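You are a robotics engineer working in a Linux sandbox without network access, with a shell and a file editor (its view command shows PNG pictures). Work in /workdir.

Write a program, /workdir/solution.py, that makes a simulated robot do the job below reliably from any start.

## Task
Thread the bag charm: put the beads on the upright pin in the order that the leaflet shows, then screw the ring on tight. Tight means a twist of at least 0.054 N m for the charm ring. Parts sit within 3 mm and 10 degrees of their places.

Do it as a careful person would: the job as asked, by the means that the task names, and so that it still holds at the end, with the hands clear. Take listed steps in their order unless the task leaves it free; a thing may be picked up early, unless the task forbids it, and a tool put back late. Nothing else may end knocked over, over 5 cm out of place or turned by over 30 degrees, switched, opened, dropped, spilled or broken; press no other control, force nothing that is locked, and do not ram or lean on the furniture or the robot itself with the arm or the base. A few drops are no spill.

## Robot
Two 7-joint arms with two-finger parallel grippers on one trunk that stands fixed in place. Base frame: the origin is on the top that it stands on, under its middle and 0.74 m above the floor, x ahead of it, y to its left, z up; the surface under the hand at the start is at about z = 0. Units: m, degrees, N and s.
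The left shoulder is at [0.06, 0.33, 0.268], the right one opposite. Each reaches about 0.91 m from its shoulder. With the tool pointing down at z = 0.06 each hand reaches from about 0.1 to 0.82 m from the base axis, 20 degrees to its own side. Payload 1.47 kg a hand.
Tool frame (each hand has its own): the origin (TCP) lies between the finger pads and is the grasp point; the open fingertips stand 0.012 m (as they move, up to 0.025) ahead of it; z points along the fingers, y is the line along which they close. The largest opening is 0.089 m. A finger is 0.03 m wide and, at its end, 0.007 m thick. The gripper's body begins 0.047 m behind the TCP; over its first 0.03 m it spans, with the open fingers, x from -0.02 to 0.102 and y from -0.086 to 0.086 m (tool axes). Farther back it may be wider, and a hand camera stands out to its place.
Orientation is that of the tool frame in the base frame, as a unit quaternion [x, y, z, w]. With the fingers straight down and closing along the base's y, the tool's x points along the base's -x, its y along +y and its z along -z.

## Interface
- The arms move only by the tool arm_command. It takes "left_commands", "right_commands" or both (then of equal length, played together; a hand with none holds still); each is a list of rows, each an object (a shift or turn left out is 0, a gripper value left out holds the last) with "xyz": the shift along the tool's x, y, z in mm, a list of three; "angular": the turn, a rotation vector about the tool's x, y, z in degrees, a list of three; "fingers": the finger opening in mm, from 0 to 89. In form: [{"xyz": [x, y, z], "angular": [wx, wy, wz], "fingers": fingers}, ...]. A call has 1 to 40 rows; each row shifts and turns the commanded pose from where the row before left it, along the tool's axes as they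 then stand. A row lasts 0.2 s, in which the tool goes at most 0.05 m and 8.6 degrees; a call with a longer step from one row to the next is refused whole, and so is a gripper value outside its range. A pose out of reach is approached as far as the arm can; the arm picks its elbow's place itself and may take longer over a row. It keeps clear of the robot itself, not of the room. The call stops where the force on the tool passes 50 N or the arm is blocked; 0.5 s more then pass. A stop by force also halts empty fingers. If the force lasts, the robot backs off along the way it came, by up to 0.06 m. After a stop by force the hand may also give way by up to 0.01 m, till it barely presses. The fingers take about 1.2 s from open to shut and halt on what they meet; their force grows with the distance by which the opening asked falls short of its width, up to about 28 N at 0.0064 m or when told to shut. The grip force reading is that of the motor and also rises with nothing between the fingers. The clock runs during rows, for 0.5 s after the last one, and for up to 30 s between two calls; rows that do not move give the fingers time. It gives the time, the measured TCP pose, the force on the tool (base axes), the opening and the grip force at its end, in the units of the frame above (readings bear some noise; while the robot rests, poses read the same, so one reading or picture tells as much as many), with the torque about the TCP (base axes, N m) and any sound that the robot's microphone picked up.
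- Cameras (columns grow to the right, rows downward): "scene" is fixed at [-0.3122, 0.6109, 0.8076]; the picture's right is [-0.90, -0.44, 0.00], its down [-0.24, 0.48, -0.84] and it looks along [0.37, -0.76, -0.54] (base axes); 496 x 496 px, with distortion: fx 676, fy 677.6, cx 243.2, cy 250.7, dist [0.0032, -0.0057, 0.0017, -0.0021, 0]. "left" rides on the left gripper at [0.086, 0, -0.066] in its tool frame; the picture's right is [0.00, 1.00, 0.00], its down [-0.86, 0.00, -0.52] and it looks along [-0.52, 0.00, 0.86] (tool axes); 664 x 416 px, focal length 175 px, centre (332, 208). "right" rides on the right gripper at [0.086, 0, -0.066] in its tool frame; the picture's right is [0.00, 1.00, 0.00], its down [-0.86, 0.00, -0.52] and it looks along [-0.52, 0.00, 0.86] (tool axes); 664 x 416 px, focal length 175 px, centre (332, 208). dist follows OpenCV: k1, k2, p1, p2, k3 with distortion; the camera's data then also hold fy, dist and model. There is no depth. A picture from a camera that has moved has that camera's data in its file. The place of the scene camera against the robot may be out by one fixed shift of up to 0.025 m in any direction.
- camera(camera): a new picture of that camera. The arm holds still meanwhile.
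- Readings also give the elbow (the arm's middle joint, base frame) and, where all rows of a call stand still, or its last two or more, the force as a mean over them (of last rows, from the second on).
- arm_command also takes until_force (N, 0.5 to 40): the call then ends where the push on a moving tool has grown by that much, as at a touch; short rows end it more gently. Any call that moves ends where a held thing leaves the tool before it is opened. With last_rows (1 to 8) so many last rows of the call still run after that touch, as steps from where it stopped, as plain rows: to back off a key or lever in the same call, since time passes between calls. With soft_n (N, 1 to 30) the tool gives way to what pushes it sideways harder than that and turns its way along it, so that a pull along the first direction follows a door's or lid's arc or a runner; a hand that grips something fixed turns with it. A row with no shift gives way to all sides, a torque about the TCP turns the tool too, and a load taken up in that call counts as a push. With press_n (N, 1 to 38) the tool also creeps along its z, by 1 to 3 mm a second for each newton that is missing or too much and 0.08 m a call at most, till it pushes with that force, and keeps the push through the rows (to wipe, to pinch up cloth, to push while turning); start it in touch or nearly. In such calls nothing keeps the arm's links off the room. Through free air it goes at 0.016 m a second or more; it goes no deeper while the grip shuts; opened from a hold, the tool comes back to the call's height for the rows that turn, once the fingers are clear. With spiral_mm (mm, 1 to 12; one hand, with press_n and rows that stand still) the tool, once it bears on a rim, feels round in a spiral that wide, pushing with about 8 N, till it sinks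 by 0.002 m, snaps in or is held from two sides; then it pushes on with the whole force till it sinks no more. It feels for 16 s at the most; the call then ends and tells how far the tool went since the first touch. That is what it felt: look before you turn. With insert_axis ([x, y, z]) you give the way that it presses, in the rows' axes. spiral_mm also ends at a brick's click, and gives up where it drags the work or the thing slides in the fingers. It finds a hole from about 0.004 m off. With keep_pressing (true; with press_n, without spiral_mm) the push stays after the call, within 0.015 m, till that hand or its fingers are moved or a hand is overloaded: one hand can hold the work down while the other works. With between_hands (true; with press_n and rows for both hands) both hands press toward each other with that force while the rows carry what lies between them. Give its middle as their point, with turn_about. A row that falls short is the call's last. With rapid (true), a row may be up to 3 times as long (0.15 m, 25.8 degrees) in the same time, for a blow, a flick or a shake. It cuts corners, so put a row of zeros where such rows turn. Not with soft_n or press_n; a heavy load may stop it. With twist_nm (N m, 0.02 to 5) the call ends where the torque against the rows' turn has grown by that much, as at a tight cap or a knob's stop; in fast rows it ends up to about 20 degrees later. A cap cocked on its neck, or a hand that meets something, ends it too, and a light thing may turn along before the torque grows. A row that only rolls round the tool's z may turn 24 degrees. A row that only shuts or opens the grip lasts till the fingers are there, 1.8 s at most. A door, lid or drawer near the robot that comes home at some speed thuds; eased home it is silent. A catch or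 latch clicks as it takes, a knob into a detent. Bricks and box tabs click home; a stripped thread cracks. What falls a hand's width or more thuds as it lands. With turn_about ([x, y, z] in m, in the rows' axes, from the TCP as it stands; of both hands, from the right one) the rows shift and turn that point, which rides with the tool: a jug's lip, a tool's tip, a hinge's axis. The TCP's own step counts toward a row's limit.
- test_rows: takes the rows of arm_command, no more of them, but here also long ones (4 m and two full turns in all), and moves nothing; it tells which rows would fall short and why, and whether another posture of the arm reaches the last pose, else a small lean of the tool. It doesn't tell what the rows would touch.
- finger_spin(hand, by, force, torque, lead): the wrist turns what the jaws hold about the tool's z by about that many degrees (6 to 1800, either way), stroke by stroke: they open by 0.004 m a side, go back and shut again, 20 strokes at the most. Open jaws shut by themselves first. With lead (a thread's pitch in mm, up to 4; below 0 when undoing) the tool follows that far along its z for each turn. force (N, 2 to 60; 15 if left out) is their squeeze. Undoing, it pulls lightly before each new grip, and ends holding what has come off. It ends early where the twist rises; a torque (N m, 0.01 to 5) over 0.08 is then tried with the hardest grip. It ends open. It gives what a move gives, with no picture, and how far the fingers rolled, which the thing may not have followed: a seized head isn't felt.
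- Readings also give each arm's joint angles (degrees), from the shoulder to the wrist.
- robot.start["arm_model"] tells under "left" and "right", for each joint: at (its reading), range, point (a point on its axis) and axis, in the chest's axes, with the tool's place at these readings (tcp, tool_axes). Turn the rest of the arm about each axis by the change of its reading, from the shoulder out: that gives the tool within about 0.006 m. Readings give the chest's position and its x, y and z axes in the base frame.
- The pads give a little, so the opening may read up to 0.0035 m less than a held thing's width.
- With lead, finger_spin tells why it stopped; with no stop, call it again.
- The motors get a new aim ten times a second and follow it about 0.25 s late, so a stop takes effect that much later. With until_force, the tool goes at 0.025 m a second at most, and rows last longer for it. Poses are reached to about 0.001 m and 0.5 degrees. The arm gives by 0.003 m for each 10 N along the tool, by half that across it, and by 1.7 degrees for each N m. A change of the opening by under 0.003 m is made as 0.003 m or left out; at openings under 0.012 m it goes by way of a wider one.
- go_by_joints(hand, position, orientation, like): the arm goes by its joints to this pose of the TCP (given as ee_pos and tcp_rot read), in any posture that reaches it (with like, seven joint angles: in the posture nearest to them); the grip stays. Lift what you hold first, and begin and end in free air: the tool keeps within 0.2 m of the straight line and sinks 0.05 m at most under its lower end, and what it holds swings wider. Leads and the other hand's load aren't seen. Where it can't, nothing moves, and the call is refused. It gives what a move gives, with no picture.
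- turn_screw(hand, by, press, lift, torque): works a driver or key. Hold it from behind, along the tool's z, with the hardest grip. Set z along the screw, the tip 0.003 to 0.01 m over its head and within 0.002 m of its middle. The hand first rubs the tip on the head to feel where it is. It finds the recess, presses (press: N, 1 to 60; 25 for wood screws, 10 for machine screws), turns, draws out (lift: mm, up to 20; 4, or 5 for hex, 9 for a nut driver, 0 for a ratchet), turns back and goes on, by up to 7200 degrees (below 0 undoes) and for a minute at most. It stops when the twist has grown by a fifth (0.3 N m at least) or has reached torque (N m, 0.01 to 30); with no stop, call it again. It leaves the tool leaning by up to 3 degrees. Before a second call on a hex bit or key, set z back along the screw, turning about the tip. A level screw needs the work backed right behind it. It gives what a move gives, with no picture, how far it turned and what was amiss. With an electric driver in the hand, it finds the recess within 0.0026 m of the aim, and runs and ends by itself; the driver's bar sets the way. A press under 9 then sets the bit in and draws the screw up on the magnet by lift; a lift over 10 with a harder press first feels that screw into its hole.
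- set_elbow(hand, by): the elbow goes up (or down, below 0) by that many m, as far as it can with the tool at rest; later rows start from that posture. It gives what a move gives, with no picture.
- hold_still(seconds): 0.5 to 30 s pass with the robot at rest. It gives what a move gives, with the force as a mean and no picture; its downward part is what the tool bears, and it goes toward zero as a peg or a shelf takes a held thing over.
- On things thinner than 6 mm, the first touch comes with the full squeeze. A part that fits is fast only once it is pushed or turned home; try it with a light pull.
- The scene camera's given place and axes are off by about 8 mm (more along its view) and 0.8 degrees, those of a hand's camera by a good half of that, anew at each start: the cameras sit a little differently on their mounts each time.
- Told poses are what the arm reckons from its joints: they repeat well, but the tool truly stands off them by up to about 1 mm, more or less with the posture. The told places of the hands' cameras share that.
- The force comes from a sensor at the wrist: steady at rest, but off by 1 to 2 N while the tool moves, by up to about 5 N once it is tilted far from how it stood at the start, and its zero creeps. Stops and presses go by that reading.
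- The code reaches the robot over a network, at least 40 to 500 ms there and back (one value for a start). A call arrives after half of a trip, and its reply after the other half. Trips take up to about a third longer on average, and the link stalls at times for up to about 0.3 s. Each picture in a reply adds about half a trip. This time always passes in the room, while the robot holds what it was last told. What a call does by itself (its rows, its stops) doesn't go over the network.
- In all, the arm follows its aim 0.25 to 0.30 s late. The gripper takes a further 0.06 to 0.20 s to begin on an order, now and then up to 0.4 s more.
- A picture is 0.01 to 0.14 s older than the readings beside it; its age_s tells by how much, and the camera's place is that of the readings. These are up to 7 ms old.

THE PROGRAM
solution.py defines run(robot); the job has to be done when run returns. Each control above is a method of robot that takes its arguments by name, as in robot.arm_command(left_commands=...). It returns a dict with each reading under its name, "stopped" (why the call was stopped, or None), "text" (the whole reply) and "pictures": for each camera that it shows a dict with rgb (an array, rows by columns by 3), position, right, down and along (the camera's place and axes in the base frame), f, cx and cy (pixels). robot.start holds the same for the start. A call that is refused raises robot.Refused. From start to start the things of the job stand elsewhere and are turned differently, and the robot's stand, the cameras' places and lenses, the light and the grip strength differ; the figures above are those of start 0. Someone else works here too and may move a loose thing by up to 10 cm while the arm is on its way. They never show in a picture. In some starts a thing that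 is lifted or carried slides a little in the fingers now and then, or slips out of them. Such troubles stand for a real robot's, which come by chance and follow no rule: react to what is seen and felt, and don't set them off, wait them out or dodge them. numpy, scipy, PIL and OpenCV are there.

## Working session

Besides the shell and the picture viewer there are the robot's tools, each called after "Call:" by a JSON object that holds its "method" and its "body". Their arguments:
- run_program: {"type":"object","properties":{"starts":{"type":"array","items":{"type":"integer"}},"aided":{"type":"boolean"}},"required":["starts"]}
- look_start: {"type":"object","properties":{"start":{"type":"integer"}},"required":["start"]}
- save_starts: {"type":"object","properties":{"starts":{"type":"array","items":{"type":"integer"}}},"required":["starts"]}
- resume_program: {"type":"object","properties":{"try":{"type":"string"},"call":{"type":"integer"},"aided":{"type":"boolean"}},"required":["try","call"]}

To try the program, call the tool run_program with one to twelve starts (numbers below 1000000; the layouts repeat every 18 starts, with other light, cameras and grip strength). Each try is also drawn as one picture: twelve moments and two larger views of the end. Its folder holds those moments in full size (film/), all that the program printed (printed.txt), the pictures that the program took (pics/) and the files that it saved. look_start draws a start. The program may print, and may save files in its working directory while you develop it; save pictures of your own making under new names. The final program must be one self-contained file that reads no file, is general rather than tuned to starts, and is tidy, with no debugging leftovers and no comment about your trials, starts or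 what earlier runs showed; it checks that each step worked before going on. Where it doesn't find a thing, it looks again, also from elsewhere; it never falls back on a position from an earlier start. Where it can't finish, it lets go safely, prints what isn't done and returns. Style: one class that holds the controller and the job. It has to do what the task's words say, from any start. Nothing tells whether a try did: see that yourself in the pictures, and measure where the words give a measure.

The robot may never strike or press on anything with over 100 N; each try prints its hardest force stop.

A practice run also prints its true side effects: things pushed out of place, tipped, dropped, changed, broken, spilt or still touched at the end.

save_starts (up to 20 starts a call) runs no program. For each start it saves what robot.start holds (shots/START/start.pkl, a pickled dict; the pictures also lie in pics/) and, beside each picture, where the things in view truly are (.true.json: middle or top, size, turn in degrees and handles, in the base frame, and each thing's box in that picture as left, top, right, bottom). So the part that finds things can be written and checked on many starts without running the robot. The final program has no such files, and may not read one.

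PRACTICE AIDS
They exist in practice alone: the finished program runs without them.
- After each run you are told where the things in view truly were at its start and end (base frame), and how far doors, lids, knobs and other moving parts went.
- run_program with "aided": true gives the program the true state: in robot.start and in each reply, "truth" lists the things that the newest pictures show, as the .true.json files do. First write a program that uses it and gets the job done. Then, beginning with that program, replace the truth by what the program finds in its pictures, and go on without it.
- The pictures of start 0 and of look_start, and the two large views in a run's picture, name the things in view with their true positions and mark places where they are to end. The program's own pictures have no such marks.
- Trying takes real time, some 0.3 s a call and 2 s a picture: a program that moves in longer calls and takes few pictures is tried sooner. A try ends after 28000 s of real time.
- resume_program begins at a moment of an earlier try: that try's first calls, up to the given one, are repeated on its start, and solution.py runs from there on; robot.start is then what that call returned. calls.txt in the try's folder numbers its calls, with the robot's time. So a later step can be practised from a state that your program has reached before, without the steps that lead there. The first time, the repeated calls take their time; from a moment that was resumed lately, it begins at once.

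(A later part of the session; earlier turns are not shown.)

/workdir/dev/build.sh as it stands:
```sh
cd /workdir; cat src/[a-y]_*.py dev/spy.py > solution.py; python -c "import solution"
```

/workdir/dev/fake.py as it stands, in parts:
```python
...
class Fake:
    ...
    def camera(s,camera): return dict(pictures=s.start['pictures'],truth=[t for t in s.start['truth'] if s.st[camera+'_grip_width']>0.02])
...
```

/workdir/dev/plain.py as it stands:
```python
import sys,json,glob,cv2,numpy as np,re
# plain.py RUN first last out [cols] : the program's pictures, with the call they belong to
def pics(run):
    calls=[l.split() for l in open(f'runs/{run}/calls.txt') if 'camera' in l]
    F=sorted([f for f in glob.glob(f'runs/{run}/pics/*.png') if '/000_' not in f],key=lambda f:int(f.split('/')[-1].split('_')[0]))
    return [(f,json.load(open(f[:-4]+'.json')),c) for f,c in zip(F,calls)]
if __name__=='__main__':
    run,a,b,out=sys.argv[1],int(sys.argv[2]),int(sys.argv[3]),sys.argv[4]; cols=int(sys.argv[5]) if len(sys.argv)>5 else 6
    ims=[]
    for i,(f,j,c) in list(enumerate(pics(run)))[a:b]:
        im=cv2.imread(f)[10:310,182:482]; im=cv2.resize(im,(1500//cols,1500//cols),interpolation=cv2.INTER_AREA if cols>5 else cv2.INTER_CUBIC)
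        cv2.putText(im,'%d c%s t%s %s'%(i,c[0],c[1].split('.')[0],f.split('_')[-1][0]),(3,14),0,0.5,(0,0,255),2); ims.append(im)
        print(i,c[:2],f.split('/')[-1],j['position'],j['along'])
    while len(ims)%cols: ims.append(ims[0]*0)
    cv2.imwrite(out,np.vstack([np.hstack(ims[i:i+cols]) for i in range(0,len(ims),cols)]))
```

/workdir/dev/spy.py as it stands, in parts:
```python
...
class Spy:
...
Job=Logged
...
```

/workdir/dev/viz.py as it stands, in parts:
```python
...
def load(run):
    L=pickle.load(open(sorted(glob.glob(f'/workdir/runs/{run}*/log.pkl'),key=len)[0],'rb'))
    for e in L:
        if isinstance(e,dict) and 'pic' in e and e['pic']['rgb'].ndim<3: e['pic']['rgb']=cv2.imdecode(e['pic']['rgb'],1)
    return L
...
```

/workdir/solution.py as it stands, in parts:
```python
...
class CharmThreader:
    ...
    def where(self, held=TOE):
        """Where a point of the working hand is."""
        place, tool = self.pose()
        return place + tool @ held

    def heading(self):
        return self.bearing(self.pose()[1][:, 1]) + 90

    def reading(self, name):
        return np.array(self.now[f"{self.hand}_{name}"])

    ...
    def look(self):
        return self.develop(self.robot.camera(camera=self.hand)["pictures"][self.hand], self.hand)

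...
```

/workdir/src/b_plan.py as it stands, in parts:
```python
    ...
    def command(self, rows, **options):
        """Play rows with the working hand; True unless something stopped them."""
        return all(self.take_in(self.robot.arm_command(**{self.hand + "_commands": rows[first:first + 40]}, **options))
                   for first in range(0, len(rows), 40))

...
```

View /tmp/m.png

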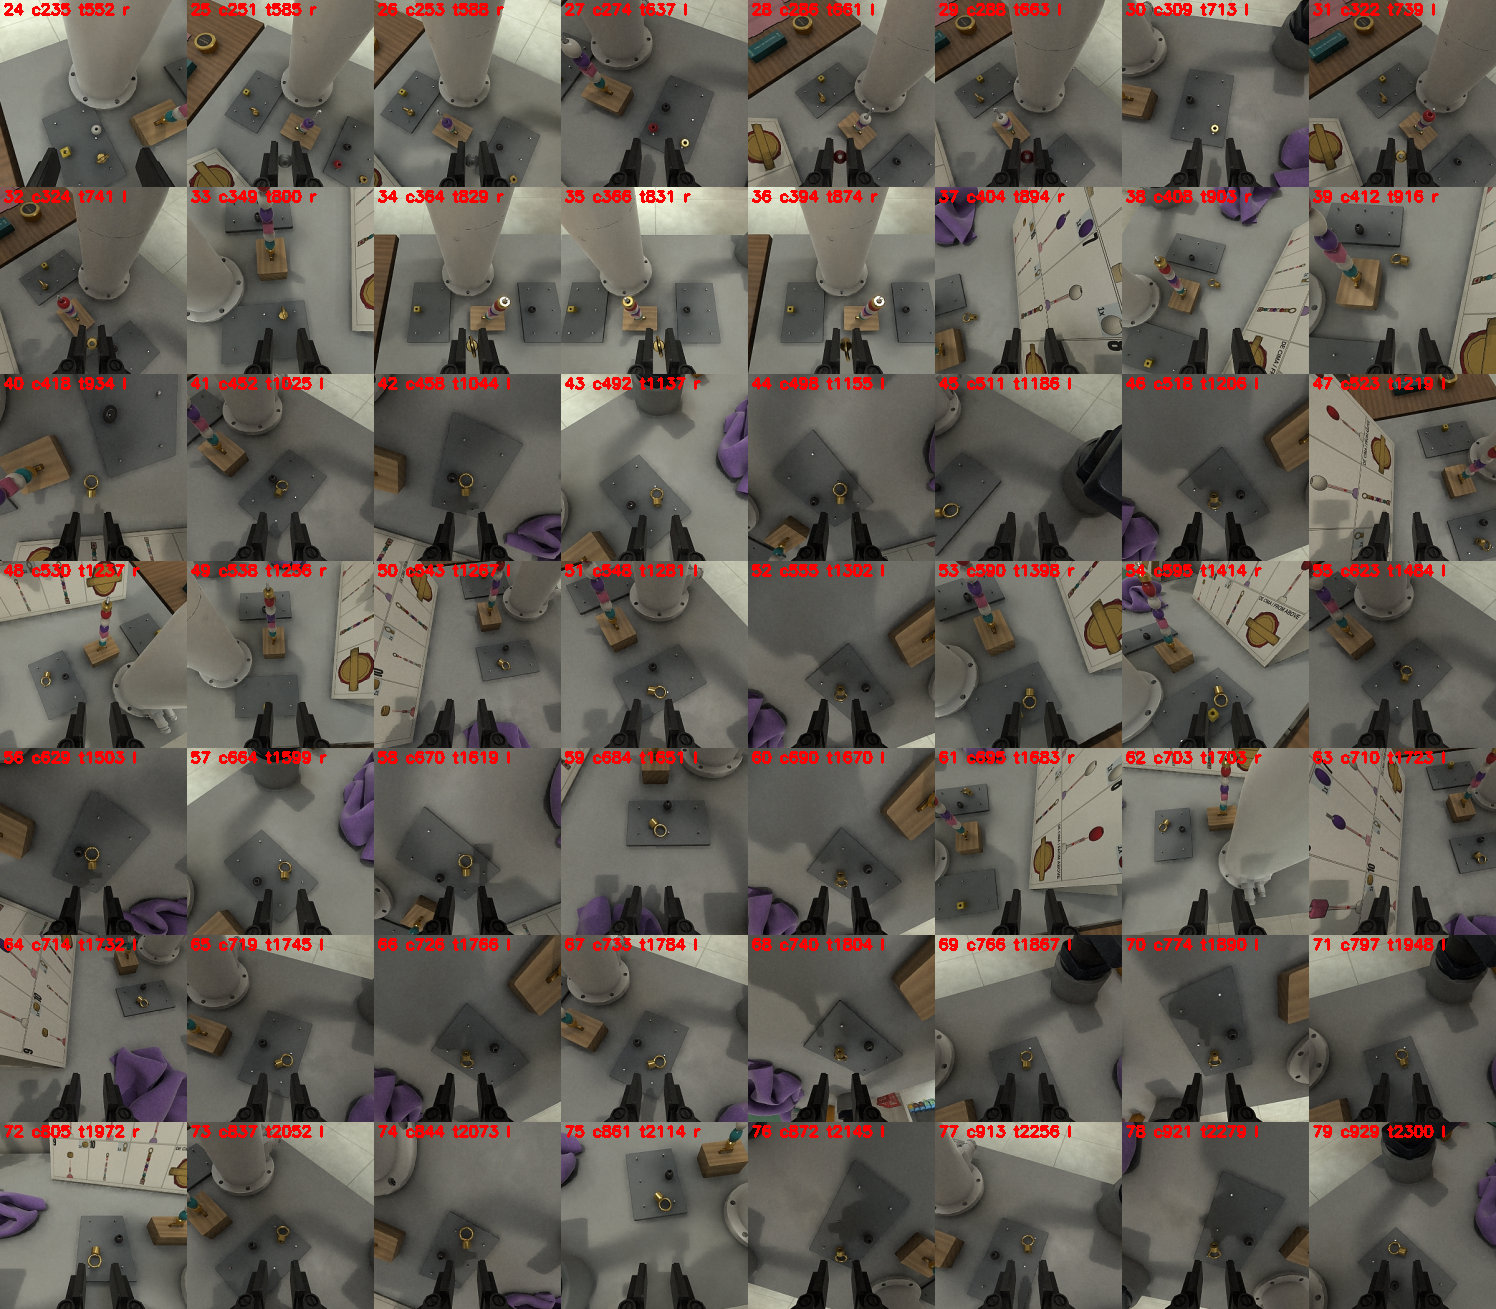

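View /tmp/m2.png

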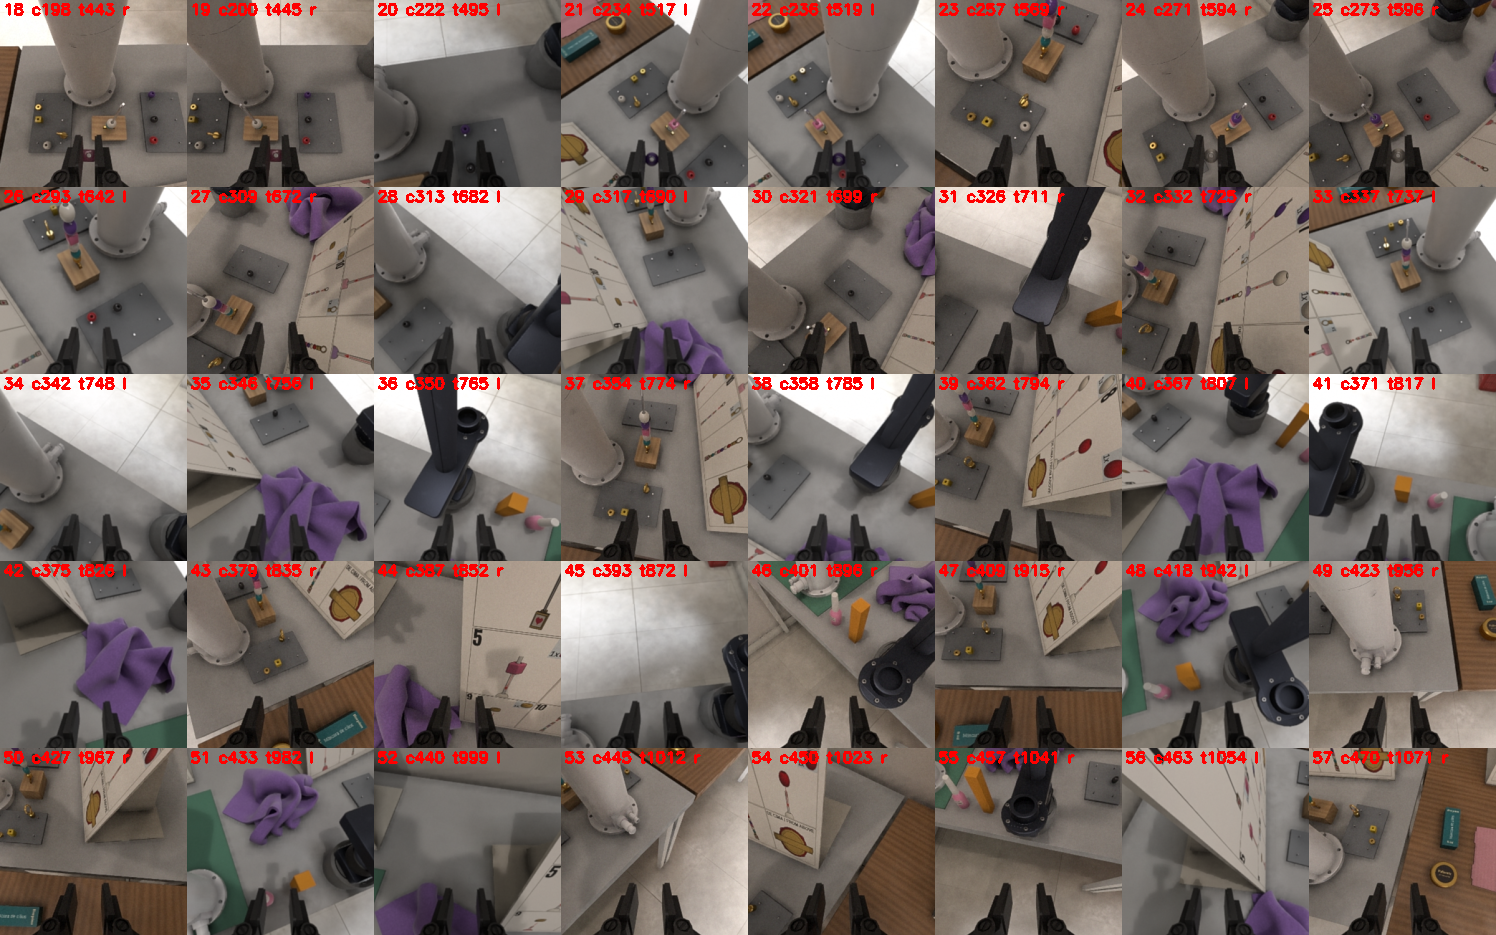

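```bash
cd /workdir && python dev/plain.py 039_start72 8 32 /tmp/m.png 8 >/dev/null; sed -n 293,309p runs/039_start68/calls.txt | tr '\n' ';'; echo;  sed -n 366,404p runs/039_start71/calls.txt | tr '\n' ';' | sed 's/arm_command/a/g'; ls runs | tail -70 | tr '\n' ' '
```

```text
293 642.4 s camera;294 644.1 s arm_command;295 646.4 s arm_command;296 649.2 s arm_command;297 650.5 s arm_command;298 652.1 s arm_command;299 653.7 s arm_command;300 655.9 s arm_command;301 657.9 s arm_command;302 660.1 s arm_command;303 661.7 s arm_command;304 662.7 s arm_command;305 664.9 s arm_command;306 666.6 s arm_command;307 668.5 s go_by_joints;308 672.5 s arm_command;309 672.8 s camera;
366 831.9 s camera;367 833.6 s a;368 835.2 s a;369 837.5 s a;370 839.1 s a;371 840.8 s a;372 841.9 s a;373 843.6 s a;374 845.1 s a;375 846.2 s a;376 848.3 s a;377 849.9 s a;378 851.0 s a;379 852.9 s a;380 854.3 s a;381 855.4 s a;382 857.5 s a;383 859.2 s a;384 860.4 s a;385 862.3 s a;386 863.8 s a;387 864.9 s a;388 866.8 s a;389 868.1 s a;390 869.2 s a;391 870.6 s a;392 872.1 s go_by_joints;393 874.1 s a;394 874.4 s camera;395 876.4 s a;396 877.9 s a;397 879.1 s a;398 881.5 s a;399 883.7 s a;400 885.0 s a;401 887.6 s go_by_joints;402 890.0 s go_by_joints;403 894.1 s a;404 894.5 s camera;025_start2 026_start10 026_start17 026_start18 026_start21 026_start22 026_start23 026_start24 026_start31 026_start8 026_start9 027_start8 028_start8 029_start25 029_start26 029_start27 029_start28 029_start29 029_start30 029_start32 029_start33 029_start34 029_start35 029_start37 029_start49 030_start25 030_start36 030_start38 030_start39 030_start40 030_start41 030_start42 030_start43 030_start44 030_start45 030_start46 030_start47 031_start44 032_start44 033_start32 034_start44 035_start50 035_start51 035_start52 035_start53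 035_start54 035_start55 035_start56 035_start57 035_start58 035_start59 035_start60 035_start61 036_start9 037_start44 037_start9 038_start44 038_start9 039_start62 039_start63 039_start64 039_start65 039_start66 039_start67 039_start68 039_start69 039_start70 039_start71 039_start72 039_start73 
```

View /tmp/m.png

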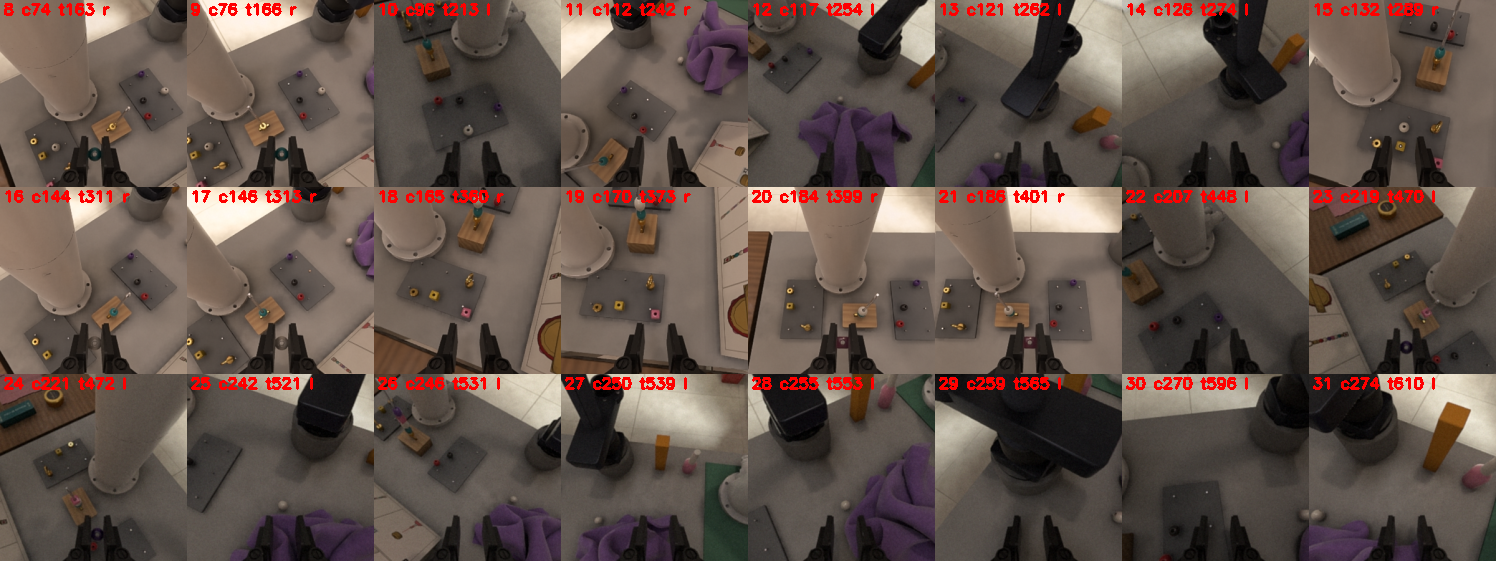

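```bash
cd /workdir && grep -oh "\(\[slid[^]]*\] \)\?ring [lr] [0-9]* [A-Za-z0-9. ]*;" runs/02[3-9]*/printed.txt runs/03*/printed.txt | sort | uniq -c | sort -rn; grep -l "move ring" runs/0[23]*/printed.txt | while read f; do echo $f $(grep -o "\[move ring[^]]*\]\|\[no ring[^]]*\]\|SLIP ring[^]]*\|ring [lr] [0-9]* [A-Z]*\|DONE" $f | tr '\n' ' '); done | cut -c1-400; echo; grep -oh "SLIP [a-z]* [a-z_/]*" runs/02[3-9]*/printed.txt runs/03*/printed.txt | sort | uniq -c | sort -rn
```

```text
     45 ring r 1 ;
      5 ring l 1 ;
      1 ring r 2 ;
runs/022_start1/printed.txt [move ring l62 t97/104] [no ring m0 t0/?] [no ring m0 t97/104] [move ring l-6 t97/104] [no ring m2 t0/0] ring r 1 DONE
runs/022_start14/printed.txt [move ring l-12 t97/104] [no ring m7 t0/0] ring l 1 DONE
runs/024_start15/printed.txt [no ring m2 t104/120] [move ring l-12 t104/120] [no ring m14 t104/104] [move ring l0 t104/104] [no ring m2 t0/0] ring l 1 DONE
runs/025_start15/printed.txt [move ring l45 t0/0] ring r 1 DONE
runs/029_start33/printed.txt [move ring l45 t0/0] ring r 1 DONE
runs/035_start51/printed.txt [move ring l45 t0/0] ring r 1 DONE
runs/036_start9/printed.txt [move ring l45 t0/0]

      3 SLIP white pick
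      3 SLIP gold thread/swing
      3 SLIP gold pick
      2 SLIP teal thread
      2 SLIP red pick
      2 SLIP gold thread/sight
      2 SLIP gold thread/caught
      1 SLIP white thread/swing
      1 SLIP white thread/sight
      1 SLIP white thread
      1 SLIP teal thread/swing
      1 SLIP teal thread/sight
      1 SLIP teal put_down/swing
      1 SLIP purple pick
      1 SLIP pink thread/sight
      1 SLIP gold thread
      1 SLIP gold put_down
```

Call:
{"method": "save_starts", "body": {"starts": [63,68,71,72]}}

```text
shots/63: start.pkl, pics/000_scene.true.json, pics/000_right.true.json, pics/000_left.true.json
shots/68: start.pkl, pics/000_scene.true.json, pics/000_right.true.json, pics/000_left.true.json
shots/71: start.pkl, pics/000_scene.true.json, pics/000_right.true.json, pics/000_left.true.json
shots/72: start.pkl, pics/000_scene.true.json, pics/000_right.true.json, pics/000_left.true.json
```

```bash
cd /workdir && cat > /tmp/z.py <<'EOF'
import sys; sys.path.insert(0,'dev')
from plain import *
sel=[('039_start63',[28,29,56,57,58]),('039_start71',[34,35,36]),('039_start62',[-2,-1]),('039_start64',[-2,-1])]
ims=[]
for r,ii in sel:
    P=pics(r)
    for i in ii:
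        f,j,c=P[i]; im=cv2.resize(cv2.imread(f)[170:310,272:392],None,fx=2.2,fy=2.2,interpolation=cv2.INTER_CUBIC)
        im=(255*(im/255.)**0.6).astype(np.uint8)
        cv2.putText(im,r[-2:]+' c'+c[0],(3,14),0,0.5,(0,0,255),2); ims.append(im)
cv2.imwrite('/tmp/m.png',np.vstack([np.hstack(ims[i:i+6]) for i in range(0,len(ims),6)]))
EOF
python /tmp/z.py
```

```text
(no output)
```

View /tmp/m.png

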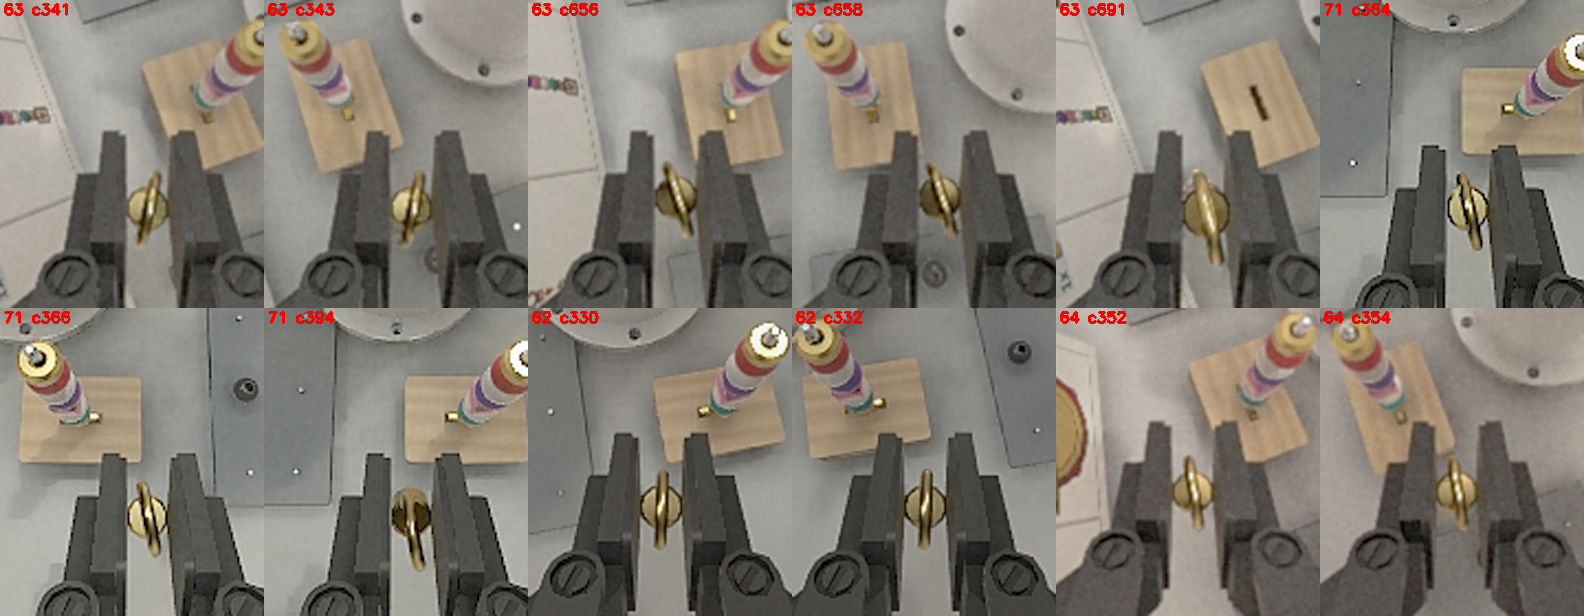

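```bash
cd /workdir && cat > dev/e16.py <<'EOF'

def boot(robot,n,hand):
    spy=Spy(robot); spy.start=pickle.load(open('/workdir/shots/%d/start.pkl'%n,'rb'))
    j=Job(spy); j.log.append(dict(tag='START',start=spy.start)); j.now.update({k:v for k,v in robot.start.items() if k!='arm_model'}); j.hand=hand
    j.station=np.array([0.504,0.33,45.] if n%18 in(1,13) else [0.176,-0.29,-90.])
    return j
def truth(j,name): return [t for t in j.T if t['name']==name][0]
def state(j):
    j.look(); r,p=truth(j,'charm ring'),truth(j,'charm pin')
    print('toe',j.where(),'head %.1f'%j.heading(),'w',j.reading('grip_width'),'F',j.reading('contact_force')); print(' ',{k:v for k,v in r.items() if k not in('box','size')},{k:v for k,v in p.items() if k not in('box',)})
EOF
sh dev/build.sh; cat dev/e16.py >> solution.py; cat >> solution.py <<'EOF'
def run(robot):
    j=boot(robot,63,'right'); print(robot.start['stopped']); state(j)
EOF
grep -A22 "SIGHT" runs/035_start50/trace.txt | tail -24 | cut -c1-200
```

```text
--
SIGHT [0.1046 0.2462 0.    ] [-0.135  -0.0001 -0.1356] [ 0.2355 -0.2748  0.1085]
   T charm ring [0.235, -0.275, 0.124] -30.0 0
   T charm pin [0.176, -0.29, 0.073] -90.0 0
  arm r n3  t895 [0.241, -0.2768, 0.1882] F [1.0, 0.4, -1.0] Tz 0.09 w 0.0136 [  57  -28  -55  144    1   93 -146] 
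  arm r n4  t897 [0.1816, -0.2921, 0.1839] F [1.1, 0.4, -1.0] Tz 0.11 w 0.0136 [  46  -42  -48  154   -5   96 -142] 
  arm r n8  t900 [0.1825, -0.2921, 0.1742] F [1.2, 0.5, -0.7] Tz 0.11 w 0.0136 [  46  -41  -49  155   -5   94 -143] 
  arm r n4  t902 [0.1815, -0.2927, 0.1741] F [1.1, 0.6, -0.6] Tz 0.13 w 0.0136 [  46  -41  -49  155   -5   94 -142] 
  arm r n4  t904 [0.1821, -0.2914, 0.174] F [0.9, 0.4, -0.9] Tz 0.09 w 0.0136 [  46  -41  -49  155   -5   94 -142] 
  arm r n15 {'until_force': 3} t907 [0.182, -0.2921, 0.1657] F [1.3, 0.3, 0.0] Tz 0.11 w 0.0136 [  47  -40  -50  156   -6   92 -143] ["stopped in row 11 (right hand): the force on the tool changed by 
  arm r n19 {'until_force': 2.5} t911 [0.1749, -0.2891, 0.1657] F [3.2, 0.5, -0.9] Tz 0.12 w 0.0136 [  46  -41  -49  157   -6   92 -143] ["stopped in row 14 (right hand): the force on the tool changed
  arm r n30 {'until_force': 2.5} t916 [0.188, -0.2941, 0.1657] F [-0.3, 0.5, 0.0] Tz 0.11 w 0.0136 [  47  -39  -51  155   -6   92 -144] ["stopped in row 23 (right hand): the force on the tool changed 
  arm r n8  t919 [0.1822, -0.2917, 0.1658] F [1.2, 0.4, -0.8] Tz 0.09 w 0.0136 [  47  -40  -50  156   -6   92 -143] 
  arm r n19 {'until_force': 8} t924 [0.1793, -0.2947, 0.1658] F [1.8, 0.8, -0.2] Tz 0.23 w 0.0136 [  22  -53  -49  165   -3   89 -126] 
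  arm r n1 26.0 t925 [0.1793, -0.2948, 0.1658] F [1.6, 1.0, -0.6] Tz 0.22 w 0.0259 [  21  -54  -49  165   -3   89 -126] 
  arm r n5  t927 [0.1792, -0.2948, 0.1776] F [1.6, 0.8, -0.6] Tz 0.21 w 0.0259 [  21  -55  -47  164   -2   91 -125] 
  arm r n1 0 t929 [0.1792, -0.2948, 0.1774] F [1.7, 1.0, -0.6] Tz 0.23 w 0.0035 [  21  -55  -48  164   -2   91 -125] 
  arm r n1 26.0 t931 [0.1792, -0.2948, 0.1773] F [1.6, 0.8, -0.7] Tz 0.2 w 0.0259 [  21  -55  -48  164   -2   91 -125] 
  arm r n3  t932 [0.1794, -0.2947, 0.2188] F [1.7, 0.6, -0.6] Tz 0.2 w 0.0259 [  21  -58  -43  159    2   97 -121] 
  arm r n1  t934 [0.1793, -0.2943, 0.2271] F [1.5, 0.6, -0.8] Tz 0.19 w 0.0259 [  22  -58  -42  158    3   98 -120] 
 plans left [(1.54, [49, 30, 37, 85, -13, 62, 146], 2)]
 plans right [(1.7, [27, -52, 9, 157, -5, 98, -28], 2)]
  go_ r n0  t937 [0.1783, -0.2911, 0.2213] F [1.0, 0.3, -0.6] Tz 0.05 w 0.0259 [ 24 -55 -16 158  -1  98 -74] 
  go_ r n0  t939 [0.1799, -0.2828, 0.2229] F [0.0, 0.1, -0.2] Tz 0.01 w 0.0259 [ 27 -52  10 157  -5  98 -28] 
```

Call:
{"method": "resume_program", "body": {"try": "039_start63", "call": 348, "aided": true}}

```text
start 63: the program ran to its end; ended at 718 s after 1 calls; force stops 0; side effects: chm ring is still touched; picture: runs/041_start63/film.png
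truly, at the start (base frame, m): gold flat bead middle [0.215, -0.152, 0.01], turned -81.0 degrees; teal round bead middle [0.116, -0.406, 0.013], turned -84.0 degrees; white round bead middle [0.129, -0.157, 0.013], turned -87.0 degrees; pink square bead middle [0.214, -0.445, 0.013], turned -98.0 degrees; purple round bead middle [0.108, -0.2, 0.013], turned -89.0 degrees; white round bead middle [0.15, -0.397, 0.013], turned -88.0 degrees; red round bead middle [0.216, -0.199, 0.013], turned -87.0 degrees; gold flat bead middle [0.094, -0.437, 0.01], turned -89.0 degrees; charm ring middle [0.198, -0.387, 0.022], turned -82.0 degrees; pink gift box right front ear middle [0.047, -0.776, 0.002], turned to -0.0 degrees (shut 90.0, open 0.0); pink gift box wall top middle [0.156, -0.743, 0.002], turned to -0.0 degrees (shut 90.0, open 0.0); powder compact middle [0.086, -0.62, 0.009], turned -90.0 degrees; pink gift box inner wall middle [0.156, -0.713, 0.002], turned to -0.0 degrees (shut 90.0, open 0.0); pink gift box front wall middle [0.156, -0.774, 0.002], turned to -0.0 degrees (shut 90.0, open 0.0); pink gift box right side middle [0.047, -0.868, 0.002], turned to -0.0 degrees (shut 90.0, open 0.0); mascara carton middle [0.206, -0.62, 0.009], turned -87.0 degrees
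truly, at the end (base frame, m): gold flat bead middle [0.175, -0.29, 0.037], turned -122.0 degrees; teal round bead middle [0.177, -0.29, 0.048], turned -59.0 degrees; white round bead middle [0.176, -0.29, 0.062], turned -82.0 degrees; pink square bead middle [0.176, -0.29, 0.075], turned 90.0 degrees; purple round bead middle [0.176, -0.29, 0.089], turned -83.0 degrees; white round bead middle [0.176, -0.29, 0.103], turned -53.0 degrees; red round bead middle [0.176, -0.29, 0.117], turned -116.0 degrees; gold flat bead middle [0.176, -0.29, 0.128], turned 24.0 degrees; charm ring middle [0.177, -0.288, 0.157], turned 57.0 degrees; charm pin middle [0.176, -0.29, 0.073], turned -90.0 degrees; black round bead middle [0.156, -0.19, 0.013], turned -90.0 degrees; bag charm leaflet middle [0.35, -0.26, 0.133], turned -87.0 degrees; yellow square bead middle [0.156, -0.44, 0.013], turned -90.0 degrees; mascara carton middle [0.206, -0.62, 0.009], turned -87.0 degrees; powder compact middle [0.086, -0.62, 0.009], turned -90.0 degrees
truly, parts that move: pink gift box right front ear turns from 90 (shut) to 0 (open) degrees: -0 at the start, -0 to -0 on the way, -0 at the end; pink gift box wall top turns from 90 (shut) to 0 (open) degrees: -0 at the start, -0 to -0 on the way, -0 at the end; pink gift box inner wall turns from 90 (shut) to 0 (open) degrees: -0 at the start, -0 to -0 on the way, -0 at the end; pink gift box front wall turns from 90 (shut) to 0 (open) degrees: -0 at the start, -0 to -0 on the way, -0 at the end; pink gift box right side turns from 90 (shut) to 0 (open) degrees: -0 at the start, -0 to -0 on the way, -0 at the end; pink gift box left front ear turns from 90 (shut) to 0 (open) degrees: -0 at the start, -0 to -0 on the way, -0 at the end
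stopped in row 3 (right hand): the force on the tool changed by as much as was asked; the commanded pose now lies on the row's line, as far along as the tool got
toe [ 0.1756 -0.2915  0.1462] head 250.2 w 0.0136 F [-1.8 -0.1  0.6]
  {'name': 'charm ring', 'centre': [0.177, -0.288, 0.157], 'yaw': 57.0, 'tilt': 5, 'foot_top_z': [0.139, 0.174]} {'name': 'charm pin', 'centre': [0.176, -0.29, 0.073], 'size': [0.022, 0.01, 0.134], 'yaw': -90.0, 'tilt': 0, 'foot_top_z': [0.006, 0.14]}
```

```bash
cd /workdir && sed -n 325,341p runs/039_start63/calls.txt | tr '\n' ';'; echo; sed -n 636,692p runs/039_start63/calls.txt | tr '\n' ';' | sed 's/arm_command/a/g'; echo; sed -n 349,364p runs/039_start71/calls.txt | tr '\n' ';'; grep -B18 "SIGHT" runs/035_start50/trace.txt | tail -19 | cut -c1-140; grep -oh "\[slid[^]]*\] [a-z]* [lr] [0-9]*" runs/0[23]*/printed.txt | tr '\n' ';'
```

```text
325 677.3 s camera;326 679.2 s arm_command;327 681.3 s arm_command;328 684.6 s arm_command;329 685.8 s arm_command;330 687.3 s arm_command;331 688.9 s arm_command;332 690.4 s arm_command;333 692.5 s arm_command;334 694.3 s arm_command;335 696.4 s arm_command;336 699.0 s go_by_joints;337 701.3 s go_by_joints;338 703.5 s go_by_joints;339 705.9 s go_by_joints;340 707.6 s arm_command;341 707.8 s camera;
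636 1375.8 s a;637 1382.1 s a;638 1382.3 s camera;639 1384.1 s a;640 1386.2 s a;641 1389.0 s a;642 1390.3 s a;643 1391.8 s a;644 1393.5 s a;645 1395.0 s a;646 1396.6 s a;647 1398.7 s a;648 1400.7 s a;649 1402.8 s a;650 1405.2 s go_by_joints;651 1407.5 s go_by_joints;652 1410.1 s go_by_joints;653 1412.3 s go_by_joints;654 1414.4 s go_by_joints;655 1416.2 s a;656 1416.4 s camera;657 1418.1 s a;658 1418.3 s camera;659 1419.8 s a;660 1421.5 s a;661 1423.8 s a;662 1425.5 s a;663 1426.5 s a;664 1428.0 s a;665 1429.5 s a;666 1431.9 s a;667 1432.9 s a;668 1434.8 s a;669 1436.2 s a;670 1438.6 s a;671 1439.6 s a;672 1441.3 s a;673 1442.9 s a;674 1444.4 s a;675 1446.9 s a;676 1447.8 s a;677 1449.7 s a;678 1451.3 s a;679 1453.5 s a;680 1454.5 s a;681 1456.2 s a;682 1457.7 s a;683 1460.2 s a;684 1461.2 s a;685 1462.9 s a;686 1465.2 s a;687 1466.1 s a;688 1467.4 s a;689 1469.1 s go_by_joints;690 1470.8 s a;691 1471.0 s camera;692 1472.8 s a;
349 800.1 s camera;350 802.4 s arm_command;351 804.7 s arm_command;352 808.0 s arm_command;353 809.5 s arm_command;354 811.2 s arm_command;355 812.9 s arm_command;356 814.6 s arm_command;357 816.4 s arm_command;358 818.5 s arm_command;359 820.6 s arm_command;360 822.9 s arm_command;361 825.1 s go_by_joints;362 827.1 s go_by_joints;363 828.9 s arm_command;364 829.3 s camera;   T charm ring [0.19, -0.384, 0.022] -100.0 0
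  arm r n1 26.0 t866 [0.1896, -0.4325, 0.0777] F [1.7, 1.0, -0.1] Tz 0.2 w 0.0259 [   7  -23  -75  158    0   69 -148] 
  arm r n3 {'until_force': 6} t868 [0.1901, -0.4126, 0.0554] F [1.8, 1.0, -0.4] Tz 0.2 w 0.0259 [  11  -21  -78  162    1   62 -149] 
  arm r n11 {'until_force': 4} t872 [0.1901, -0.39, 0.0354] F [2.0, 0.7, -0.4] Tz 0.24 w 0.0259 [  17  -19  -82  166    4   56 -151] 
  arm r n14 {'until_force': 3} t873 [0.1904, -0.3904, 0.0346] F [1.8, 1.1, 0.2] Tz 0.19 w 0.0259 [  18  -19  -83  166    4   56 -151] ["stop
  arm r n5  t875 [0.1898, -0.3912, 0.0356] F [1.9, 0.9, -0.2] Tz 0.21 w 0.0259 [  17  -19  -82  166    4   56 -151] 
  arm r n4  t877 [0.1903, -0.3907, 0.0357] F [1.8, 0.8, -0.3] Tz 0.21 w 0.0259 [  17  -19  -82  166    4   56 -151] 
  arm r n1 0 t879 [0.1903, -0.3908, 0.0357] F [1.7, 0.8, -0.3] Tz 0.19 w 0.0136 [  17  -19  -82  166    4   56 -151] 
  arm r n7  t881 [0.1903, -0.3905, 0.0652] F [1.8, 0.8, -0.5] Tz 0.21 w 0.0136 [   3  -28  -69  166   -2   64 -144] 
  arm r n5  t883 [0.1909, -0.4189, 0.0937] F [1.9, 1.0, -0.5] Tz 0.21 w 0.0136 [   0  -30  -67  161   -3   71 -142] 
  arm r n7  t886 [0.1896, -0.4189, 0.2179] F [1.6, 0.9, -0.6] Tz 0.18 w 0.0136 [ -10  -47  -49  151    1   95 -128] 
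 plans right [(0.69, [46, -37, -53, 143, -8, 104, -148], 2)]
  go_ r n0  t888 [0.2172, -0.3419, 0.2186] F [0.9, 1.0, -1.0] Tz 0.15 w 0.0136 [  46  -36  -52  143   -7  104 -149] 
GO right {'heading': 519.968, 'cost': 0.0} 3.8s
  arm r n5  t890 [0.2167, -0.343, 0.1373] F [0.6, 0.7, -0.3] Tz 0.12 w 0.0136 [  50  -27  -62  150  -10   88 -155] 
 LOOK 31 sight ring
  arm r n4  t893 [0.2417, -0.277, 0.1374] F [0.9, 0.6, -0.8] Tz 0.11 w 0.0136 [  61  -20  -61  148    2   84 -153] 
 LOOK 32 sight ring
SIGHT [0.1046 0.2462 0.    ] [-0.135  -0.0001 -0.1356] [ 0.2355 -0.2748  0.1085]
[slid -3.7] teal r 1;[slid -2.6] white r 1;[slid -2.1] pink r 1;[slid -2.2] pink r 1;[slid 2.6] pink l 2;[slid 2.3] pink r 1;[slid -2.4] pink r 1;[slid 2.4] gold r 1;
```

Call:
{"method": "resume_program", "body": {"try": "039_start63", "call": 333, "aided": true}}

```text
start 63: the program ran to its end; ended at 693 s after 1 calls; force stops 0; side effects: chm ring is still touched; picture: runs/042_start63/film.png
truly, at the start (base frame, m): gold flat bead middle [0.215, -0.152, 0.01], turned -81.0 degrees; teal round bead middle [0.116, -0.406, 0.013], turned -84.0 degrees; white round bead middle [0.129, -0.157, 0.013], turned -87.0 degrees; pink square bead middle [0.214, -0.445, 0.013], turned -98.0 degrees; purple round bead middle [0.108, -0.2, 0.013], turned -89.0 degrees; white round bead middle [0.15, -0.397, 0.013], turned -88.0 degrees; red round bead middle [0.216, -0.199, 0.013], turned -87.0 degrees; gold flat bead middle [0.094, -0.437, 0.01], turned -89.0 degrees; charm ring middle [0.198, -0.387, 0.022], turned -82.0 degrees; pink gift box right front ear middle [0.047, -0.776, 0.002], turned to -0.0 degrees (shut 90.0, open 0.0); pink gift box wall top middle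 [0.156, -0.743, 0.002], turned to -0.0 degrees (shut 90.0, open 0.0); powder compact middle [0.086, -0.62, 0.009], turned -90.0 degrees; pink gift box inner wall middle [0.156, -0.713, 0.002], turned to -0.0 degrees (shut 90.0, open 0.0); pink gift box front wall middle [0.156, -0.774, 0.002], turned to -0.0 degrees (shut 90.0, open 0.0); pink gift box right side middle [0.047, -0.868, 0.002], turned to -0.0 degrees (shut 90.0, open 0.0); mascara carton middle [0.206, -0.62, 0.009], turned -87.0 degrees
truly, at the end (base frame, m): gold flat bead middle [0.175, -0.29, 0.037], turned -122.0 degrees; teal round bead middle [0.177, -0.29, 0.048], turned -59.0 degrees; white round bead middle [0.176, -0.29, 0.062], turned -82.0 degrees; pink square bead middle [0.176, -0.29, 0.075], turned 90.0 degrees; purple round bead middle [0.176, -0.29, 0.089], turned -83.0 degrees; white round bead middle [0.176, -0.29, 0.103], turned -53.0 degrees; red round bead middle [0.176, -0.29, 0.117], turned -116.0 degrees; gold flat bead middle [0.176, -0.29, 0.128], turned 24.0 degrees; charm ring middle [0.199, -0.387, 0.052], turned -82.0 degrees; yellow square bead middle [0.156, -0.44, 0.013], turned -90.0 degrees; charm pin middle [0.176, -0.29, 0.073], turned -90.0 degrees; bag charm leaflet middle [0.35, -0.26, 0.133], turned -87.0 degrees; black round bead middle [0.156, -0.19, 0.013], turned -90.0 degrees; mascara carton middle [0.206, -0.62, 0.009], turned -87.0 degrees; powder compact middle [0.086, -0.62, 0.009], turned -90.0 degrees; pink gift box inner wall middle [0.156, -0.713, 0.002], turned to -0.0 degrees (shut 90.0, open 0.0)
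truly, parts that move: pink gift box right front ear turns from 90 (shut) to 0 (open) degrees: -0 at the start, -0 to -0 on the way, -0 at the end; pink gift box wall top turns from 90 (shut) to 0 (open) degrees: -0 at the start, -0 to -0 on the way, -0 at the end; pink gift box inner wall turns from 90 (shut) to 0 (open) degrees: -0 at the start, -0 to -0 on the way, -0 at the end; pink gift box front wall turns from 90 (shut) to 0 (open) degrees: -0 at the start, -0 to -0 on the way, -0 at the end; pink gift box right side turns from 90 (shut) to 0 (open) degrees: -0 at the start, -0 to -0 on the way, -0 at the end; pink gift box left front ear turns from 90 (shut) to 0 (open) degrees: -0 at the start, -0 to -0 on the way, -0 at the end
None
toe [ 0.1987 -0.387   0.0369] head 110.0 w 0.0136 F [ 2.1 -1.6 -0.5]
  {'name': 'charm ring', 'centre': [0.199, -0.387, 0.052], 'yaw': -82.0, 'tilt': 0, 'foot_top_z': [0.036, 0.068]} {'name': 'charm pin', 'centre': [0.176, -0.29, 0.073], 'size': [0.022, 0.01, 0.134], 'yaw': -90.0, 'tilt': 0, 'foot_top_z': [0.006, 0.14]}
```

Call:
{"method": "resume_program", "body": {"try": "039_start71", "call": 371, "aided": true}}

```text
start 71: the program ran to its end; ended at 842 s after 1 calls; force stops 0; side effects: chm ring is still touched; picture: runs/043_start71/film.png
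truly, at the start (base frame, m): gold flat bead middle [0.198, -0.139, 0.01], turned -100.0 degrees; teal round bead middle [0.112, -0.414, 0.013], turned -100.0 degrees; white round bead middle [0.134, -0.132, 0.013], turned -100.0 degrees; pink square bead middle [0.192, -0.44, 0.013], turned -84.0 degrees; purple round bead middle [0.092, -0.187, 0.013], turned -97.0 degrees; white round bead middle [0.145, -0.384, 0.013], turned -81.0 degrees; red round bead middle [0.197, -0.194, 0.013], turned -122.0 degrees; gold flat bead middle [0.109, -0.452, 0.01], turned -96.0 degrees; charm ring middle [0.187, -0.395, 0.022], turned -83.0 degrees; pink gift box right front ear middle [0.047, -0.776, 0.002], turned to -0.0 degrees (shut 90.0, open 0.0); pink gift box wall top middle [0.156, -0.743, 0.002], turned to -0.0 degrees (shut 90.0, open 0.0); pink gift box inner wall middle [0.156, -0.713, 0.002], turned to -0.0 degrees (shut 90.0, open 0.0); powder compact middle [0.086, -0.62, 0.009], turned -90.0 degrees; pink gift box front wall middle [0.156, -0.774, 0.002], turned to -0.0 degrees (shut 90.0, open 0.0); bag charm leaflet middle [0.438, -0.247, 0.133], turned -103.0 degrees; pink gift box right side middle [0.047, -0.868, 0.002], turned to -0.0 degrees (shut 90.0, open 0.0)
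truly, at the end (base frame, m): gold flat bead middle [0.175, -0.29, 0.128], turned -60.0 degrees; teal round bead middle [0.176, -0.29, 0.048], turned -72.0 degrees; white round bead middle [0.176, -0.29, 0.062], turned -79.0 degrees; pink square bead middle [0.176, -0.291, 0.075], turned 0.0 degrees; purple round bead middle [0.175, -0.29, 0.089], turned -53.0 degrees; white round bead middle [0.176, -0.29, 0.103], turned -29.0 degrees; red round bead middle [0.176, -0.29, 0.117], turned -96.0 degrees; gold flat bead middle [0.176, -0.29, 0.037], turned -27.0 degrees; charm ring middle [0.179, -0.29, 0.154], turned 12.0 degrees; charm pin middle [0.176, -0.29, 0.073], turned -90.0 degrees; black round bead middle [0.156, -0.19, 0.013], turned -90.0 degrees; yellow square bead middle [0.156, -0.44, 0.013], turned -90.0 degrees; bag charm leaflet middle [0.438, -0.247, 0.133], turned -103.0 degrees; mascara carton middle [0.206, -0.62, 0.009], turned -87.0 degrees; powder compact middle [0.086, -0.62, 0.009], turned -90.0 degrees
truly, parts that move: pink gift box right front ear turns from 90 (shut) to 0 (open) degrees: -0 at the start, -0 to -0 on the way, -0 at the end; pink gift box wall top turns from 90 (shut) to 0 (open) degrees: -0 at the start, -0 to -0 on the way, -0 at the end; pink gift box inner wall turns from 90 (shut) to 0 (open) degrees: -0 at the start, -0 to -0 on the way, -0 at the end; pink gift box front wall turns from 90 (shut) to 0 (open) degrees: -0 at the start, -0 to -0 on the way, -0 at the end; pink gift box right side turns from 90 (shut) to 0 (open) degrees: -0 at the start, -0 to -0 on the way, -0 at the end; pink gift box left front ear turns from 90 (shut) to 0 (open) degrees: -0 at the start, -0 to -0 on the way, -0 at the end
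stopped in row 4 (right hand): the force on the tool changed by as much as was asked; the commanded pose now lies on the row's line, as far along as the tool got
toe [ 0.1787 -0.29    0.1448] head 180.3 w 0.0137 F [ 1.1  0.6 -0.4]
  {'name': 'charm ring', 'centre': [0.179, -0.29, 0.154], 'yaw': 12.0, 'tilt': 16, 'foot_top_z': [0.135, 0.174]} {'name': 'charm pin', 'centre': [0.176, -0.29, 0.073], 'size': [0.022, 0.01, 0.134], 'yaw': -90.0, 'tilt': 0, 'foot_top_z': [0.006, 0.14]}
```

```bash
cd /workdir && sh dev/build.sh; cat dev/e16.py >> solution.py; cat >> solution.py <<'EOF'
def run(robot):
    j=boot(robot,68,'left'); print(robot.start['stopped'],j.where(),j.reading('grip_width'))
    for i in range(7):
        for c in('left','scene')[:1+(i%3==0)]:
            r=robot.camera(camera=c); print(c,r.get('time'),[t['centre'] for t in r['truth'] if t['name'].startswith('red')])
        robot.hold_still(seconds=0.5)
EOF
```

```text
(no output)
```

Call:
{"method": "resume_program", "body": {"try": "039_start68", "call": 303, "aided": true}}

```text
start 68: the program ran to its end; ended at 675 s after 17 calls; force stops 0; side effects: none; picture: runs/044_start68/film.png
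truly, at the start (base frame, m): gold flat bead middle [0.2, -0.156, 0.01], turned -78.0 degrees; teal round bead middle [0.114, -0.395, 0.013], turned -99.0 degrees; white round bead middle [0.13, -0.154, 0.013], turned -123.0 degrees; pink square bead middle [0.205, -0.45, 0.013], turned -82.0 degrees; white round bead middle [0.157, -0.39, 0.013], turned -86.0 degrees; red round bead middle [0.201, -0.197, 0.013], turned -78.0 degrees; gold flat bead middle [0.126, -0.446, 0.01], turned -108.0 degrees; charm ring middle [0.19, -0.384, 0.022], turned -100.0 degrees; bag charm leaflet middle [0.392, -0.224, 0.133], turned -81.0 degrees; pink gift box right front ear middle [0.047, -0.776, 0.002], turned to -0.0 degrees (shut 90.0, open 0.0); powder compact middle [0.086, -0.62, 0.009], turned -90.0 degrees; pink gift box wall top middle [0.156, -0.743, 0.002], turned to -0.0 degrees (shut 90.0, open 0.0); pink gift box inner wall middle [0.156, -0.713, 0.002], turned to -0.0 degrees (shut 90.0, open 0.0); pink gift box front wall middle [0.156, -0.774, 0.002], turned to -0.0 degrees (shut 90.0, open 0.0); pink gift box right side middle [0.047, -0.868, 0.002], turned to -0.0 degrees (shut 90.0, open 0.0); mascara carton middle [0.206, -0.62, 0.009], turned -87.0 degrees
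truly, at the end (base frame, m): gold flat bead middle [0.176, -0.29, 0.037], turned 42.0 degrees; teal round bead middle [0.176, -0.29, 0.048], turned -71.0 degrees; white round bead middle [0.177, -0.29, 0.062], turned -136.0 degrees; pink square bead middle [0.177, -0.29, 0.075], turned -1.0 degrees; purple round bead middle [0.176, -0.289, 0.089], turned -22.0 degrees; white round bead middle [0.176, -0.291, 0.103], turned -138.0 degrees; gold flat bead middle [0.126, -0.446, 0.01], turned -108.0 degrees; charm ring middle [0.19, -0.384, 0.022], turned -100.0 degrees; black round bead middle [0.156, -0.19, 0.013], turned -90.0 degrees; charm pin middle [0.176, -0.29, 0.073], turned -90.0 degrees; bag charm leaflet middle [0.392, -0.224, 0.133], turned -81.0 degrees; yellow square bead middle [0.156, -0.44, 0.013], turned -90.0 degrees; nail buffer block middle [0.002, 0.12, 0.045], turned -90.0 degrees
truly, parts that move: pink gift box right front ear turns from 90 (shut) to 0 (open) degrees: -0 at the start, -0 to -0 on the way, -0 at the end; pink gift box wall top turns from 90 (shut) to 0 (open) degrees: -0 at the start, -0 to -0 on the way, -0 at the end; pink gift box inner wall turns from 90 (shut) to 0 (open) degrees: -0 at the start, -0 to -0 on the way, -0 at the end; pink gift box front wall turns from 90 (shut) to 0 (open) degrees: -0 at the start, -0 to -0 on the way, -0 at the end; pink gift box right side turns from 90 (shut) to 0 (open) degrees: -0 at the start, -0 to -0 on the way, -0 at the end; pink gift box left front ear turns from 90 (shut) to 0 (open) degrees: -0 at the start, -0 to -0 on the way, -0 at the end
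None [ 0.2141 -0.1735  0.191 ] 0.0259
left None [[0.218, 0.002, 0.008]]
scene None [[0.218, 0.002, 0.008]]
left None [[0.218, 0.002, 0.008]]
left None [[0.218, 0.002, 0.008]]
left None [[0.218, 0.002, 0.008]]
scene None [[0.218, 0.002, 0.008]]
left None [[0.218, 0.002, 0.008]]
left None [[0.218, 0.002, 0.008]]
left None [[0.218, 0.002, 0.008]]
scene None [[0.218, 0.002, 0.008]]
```

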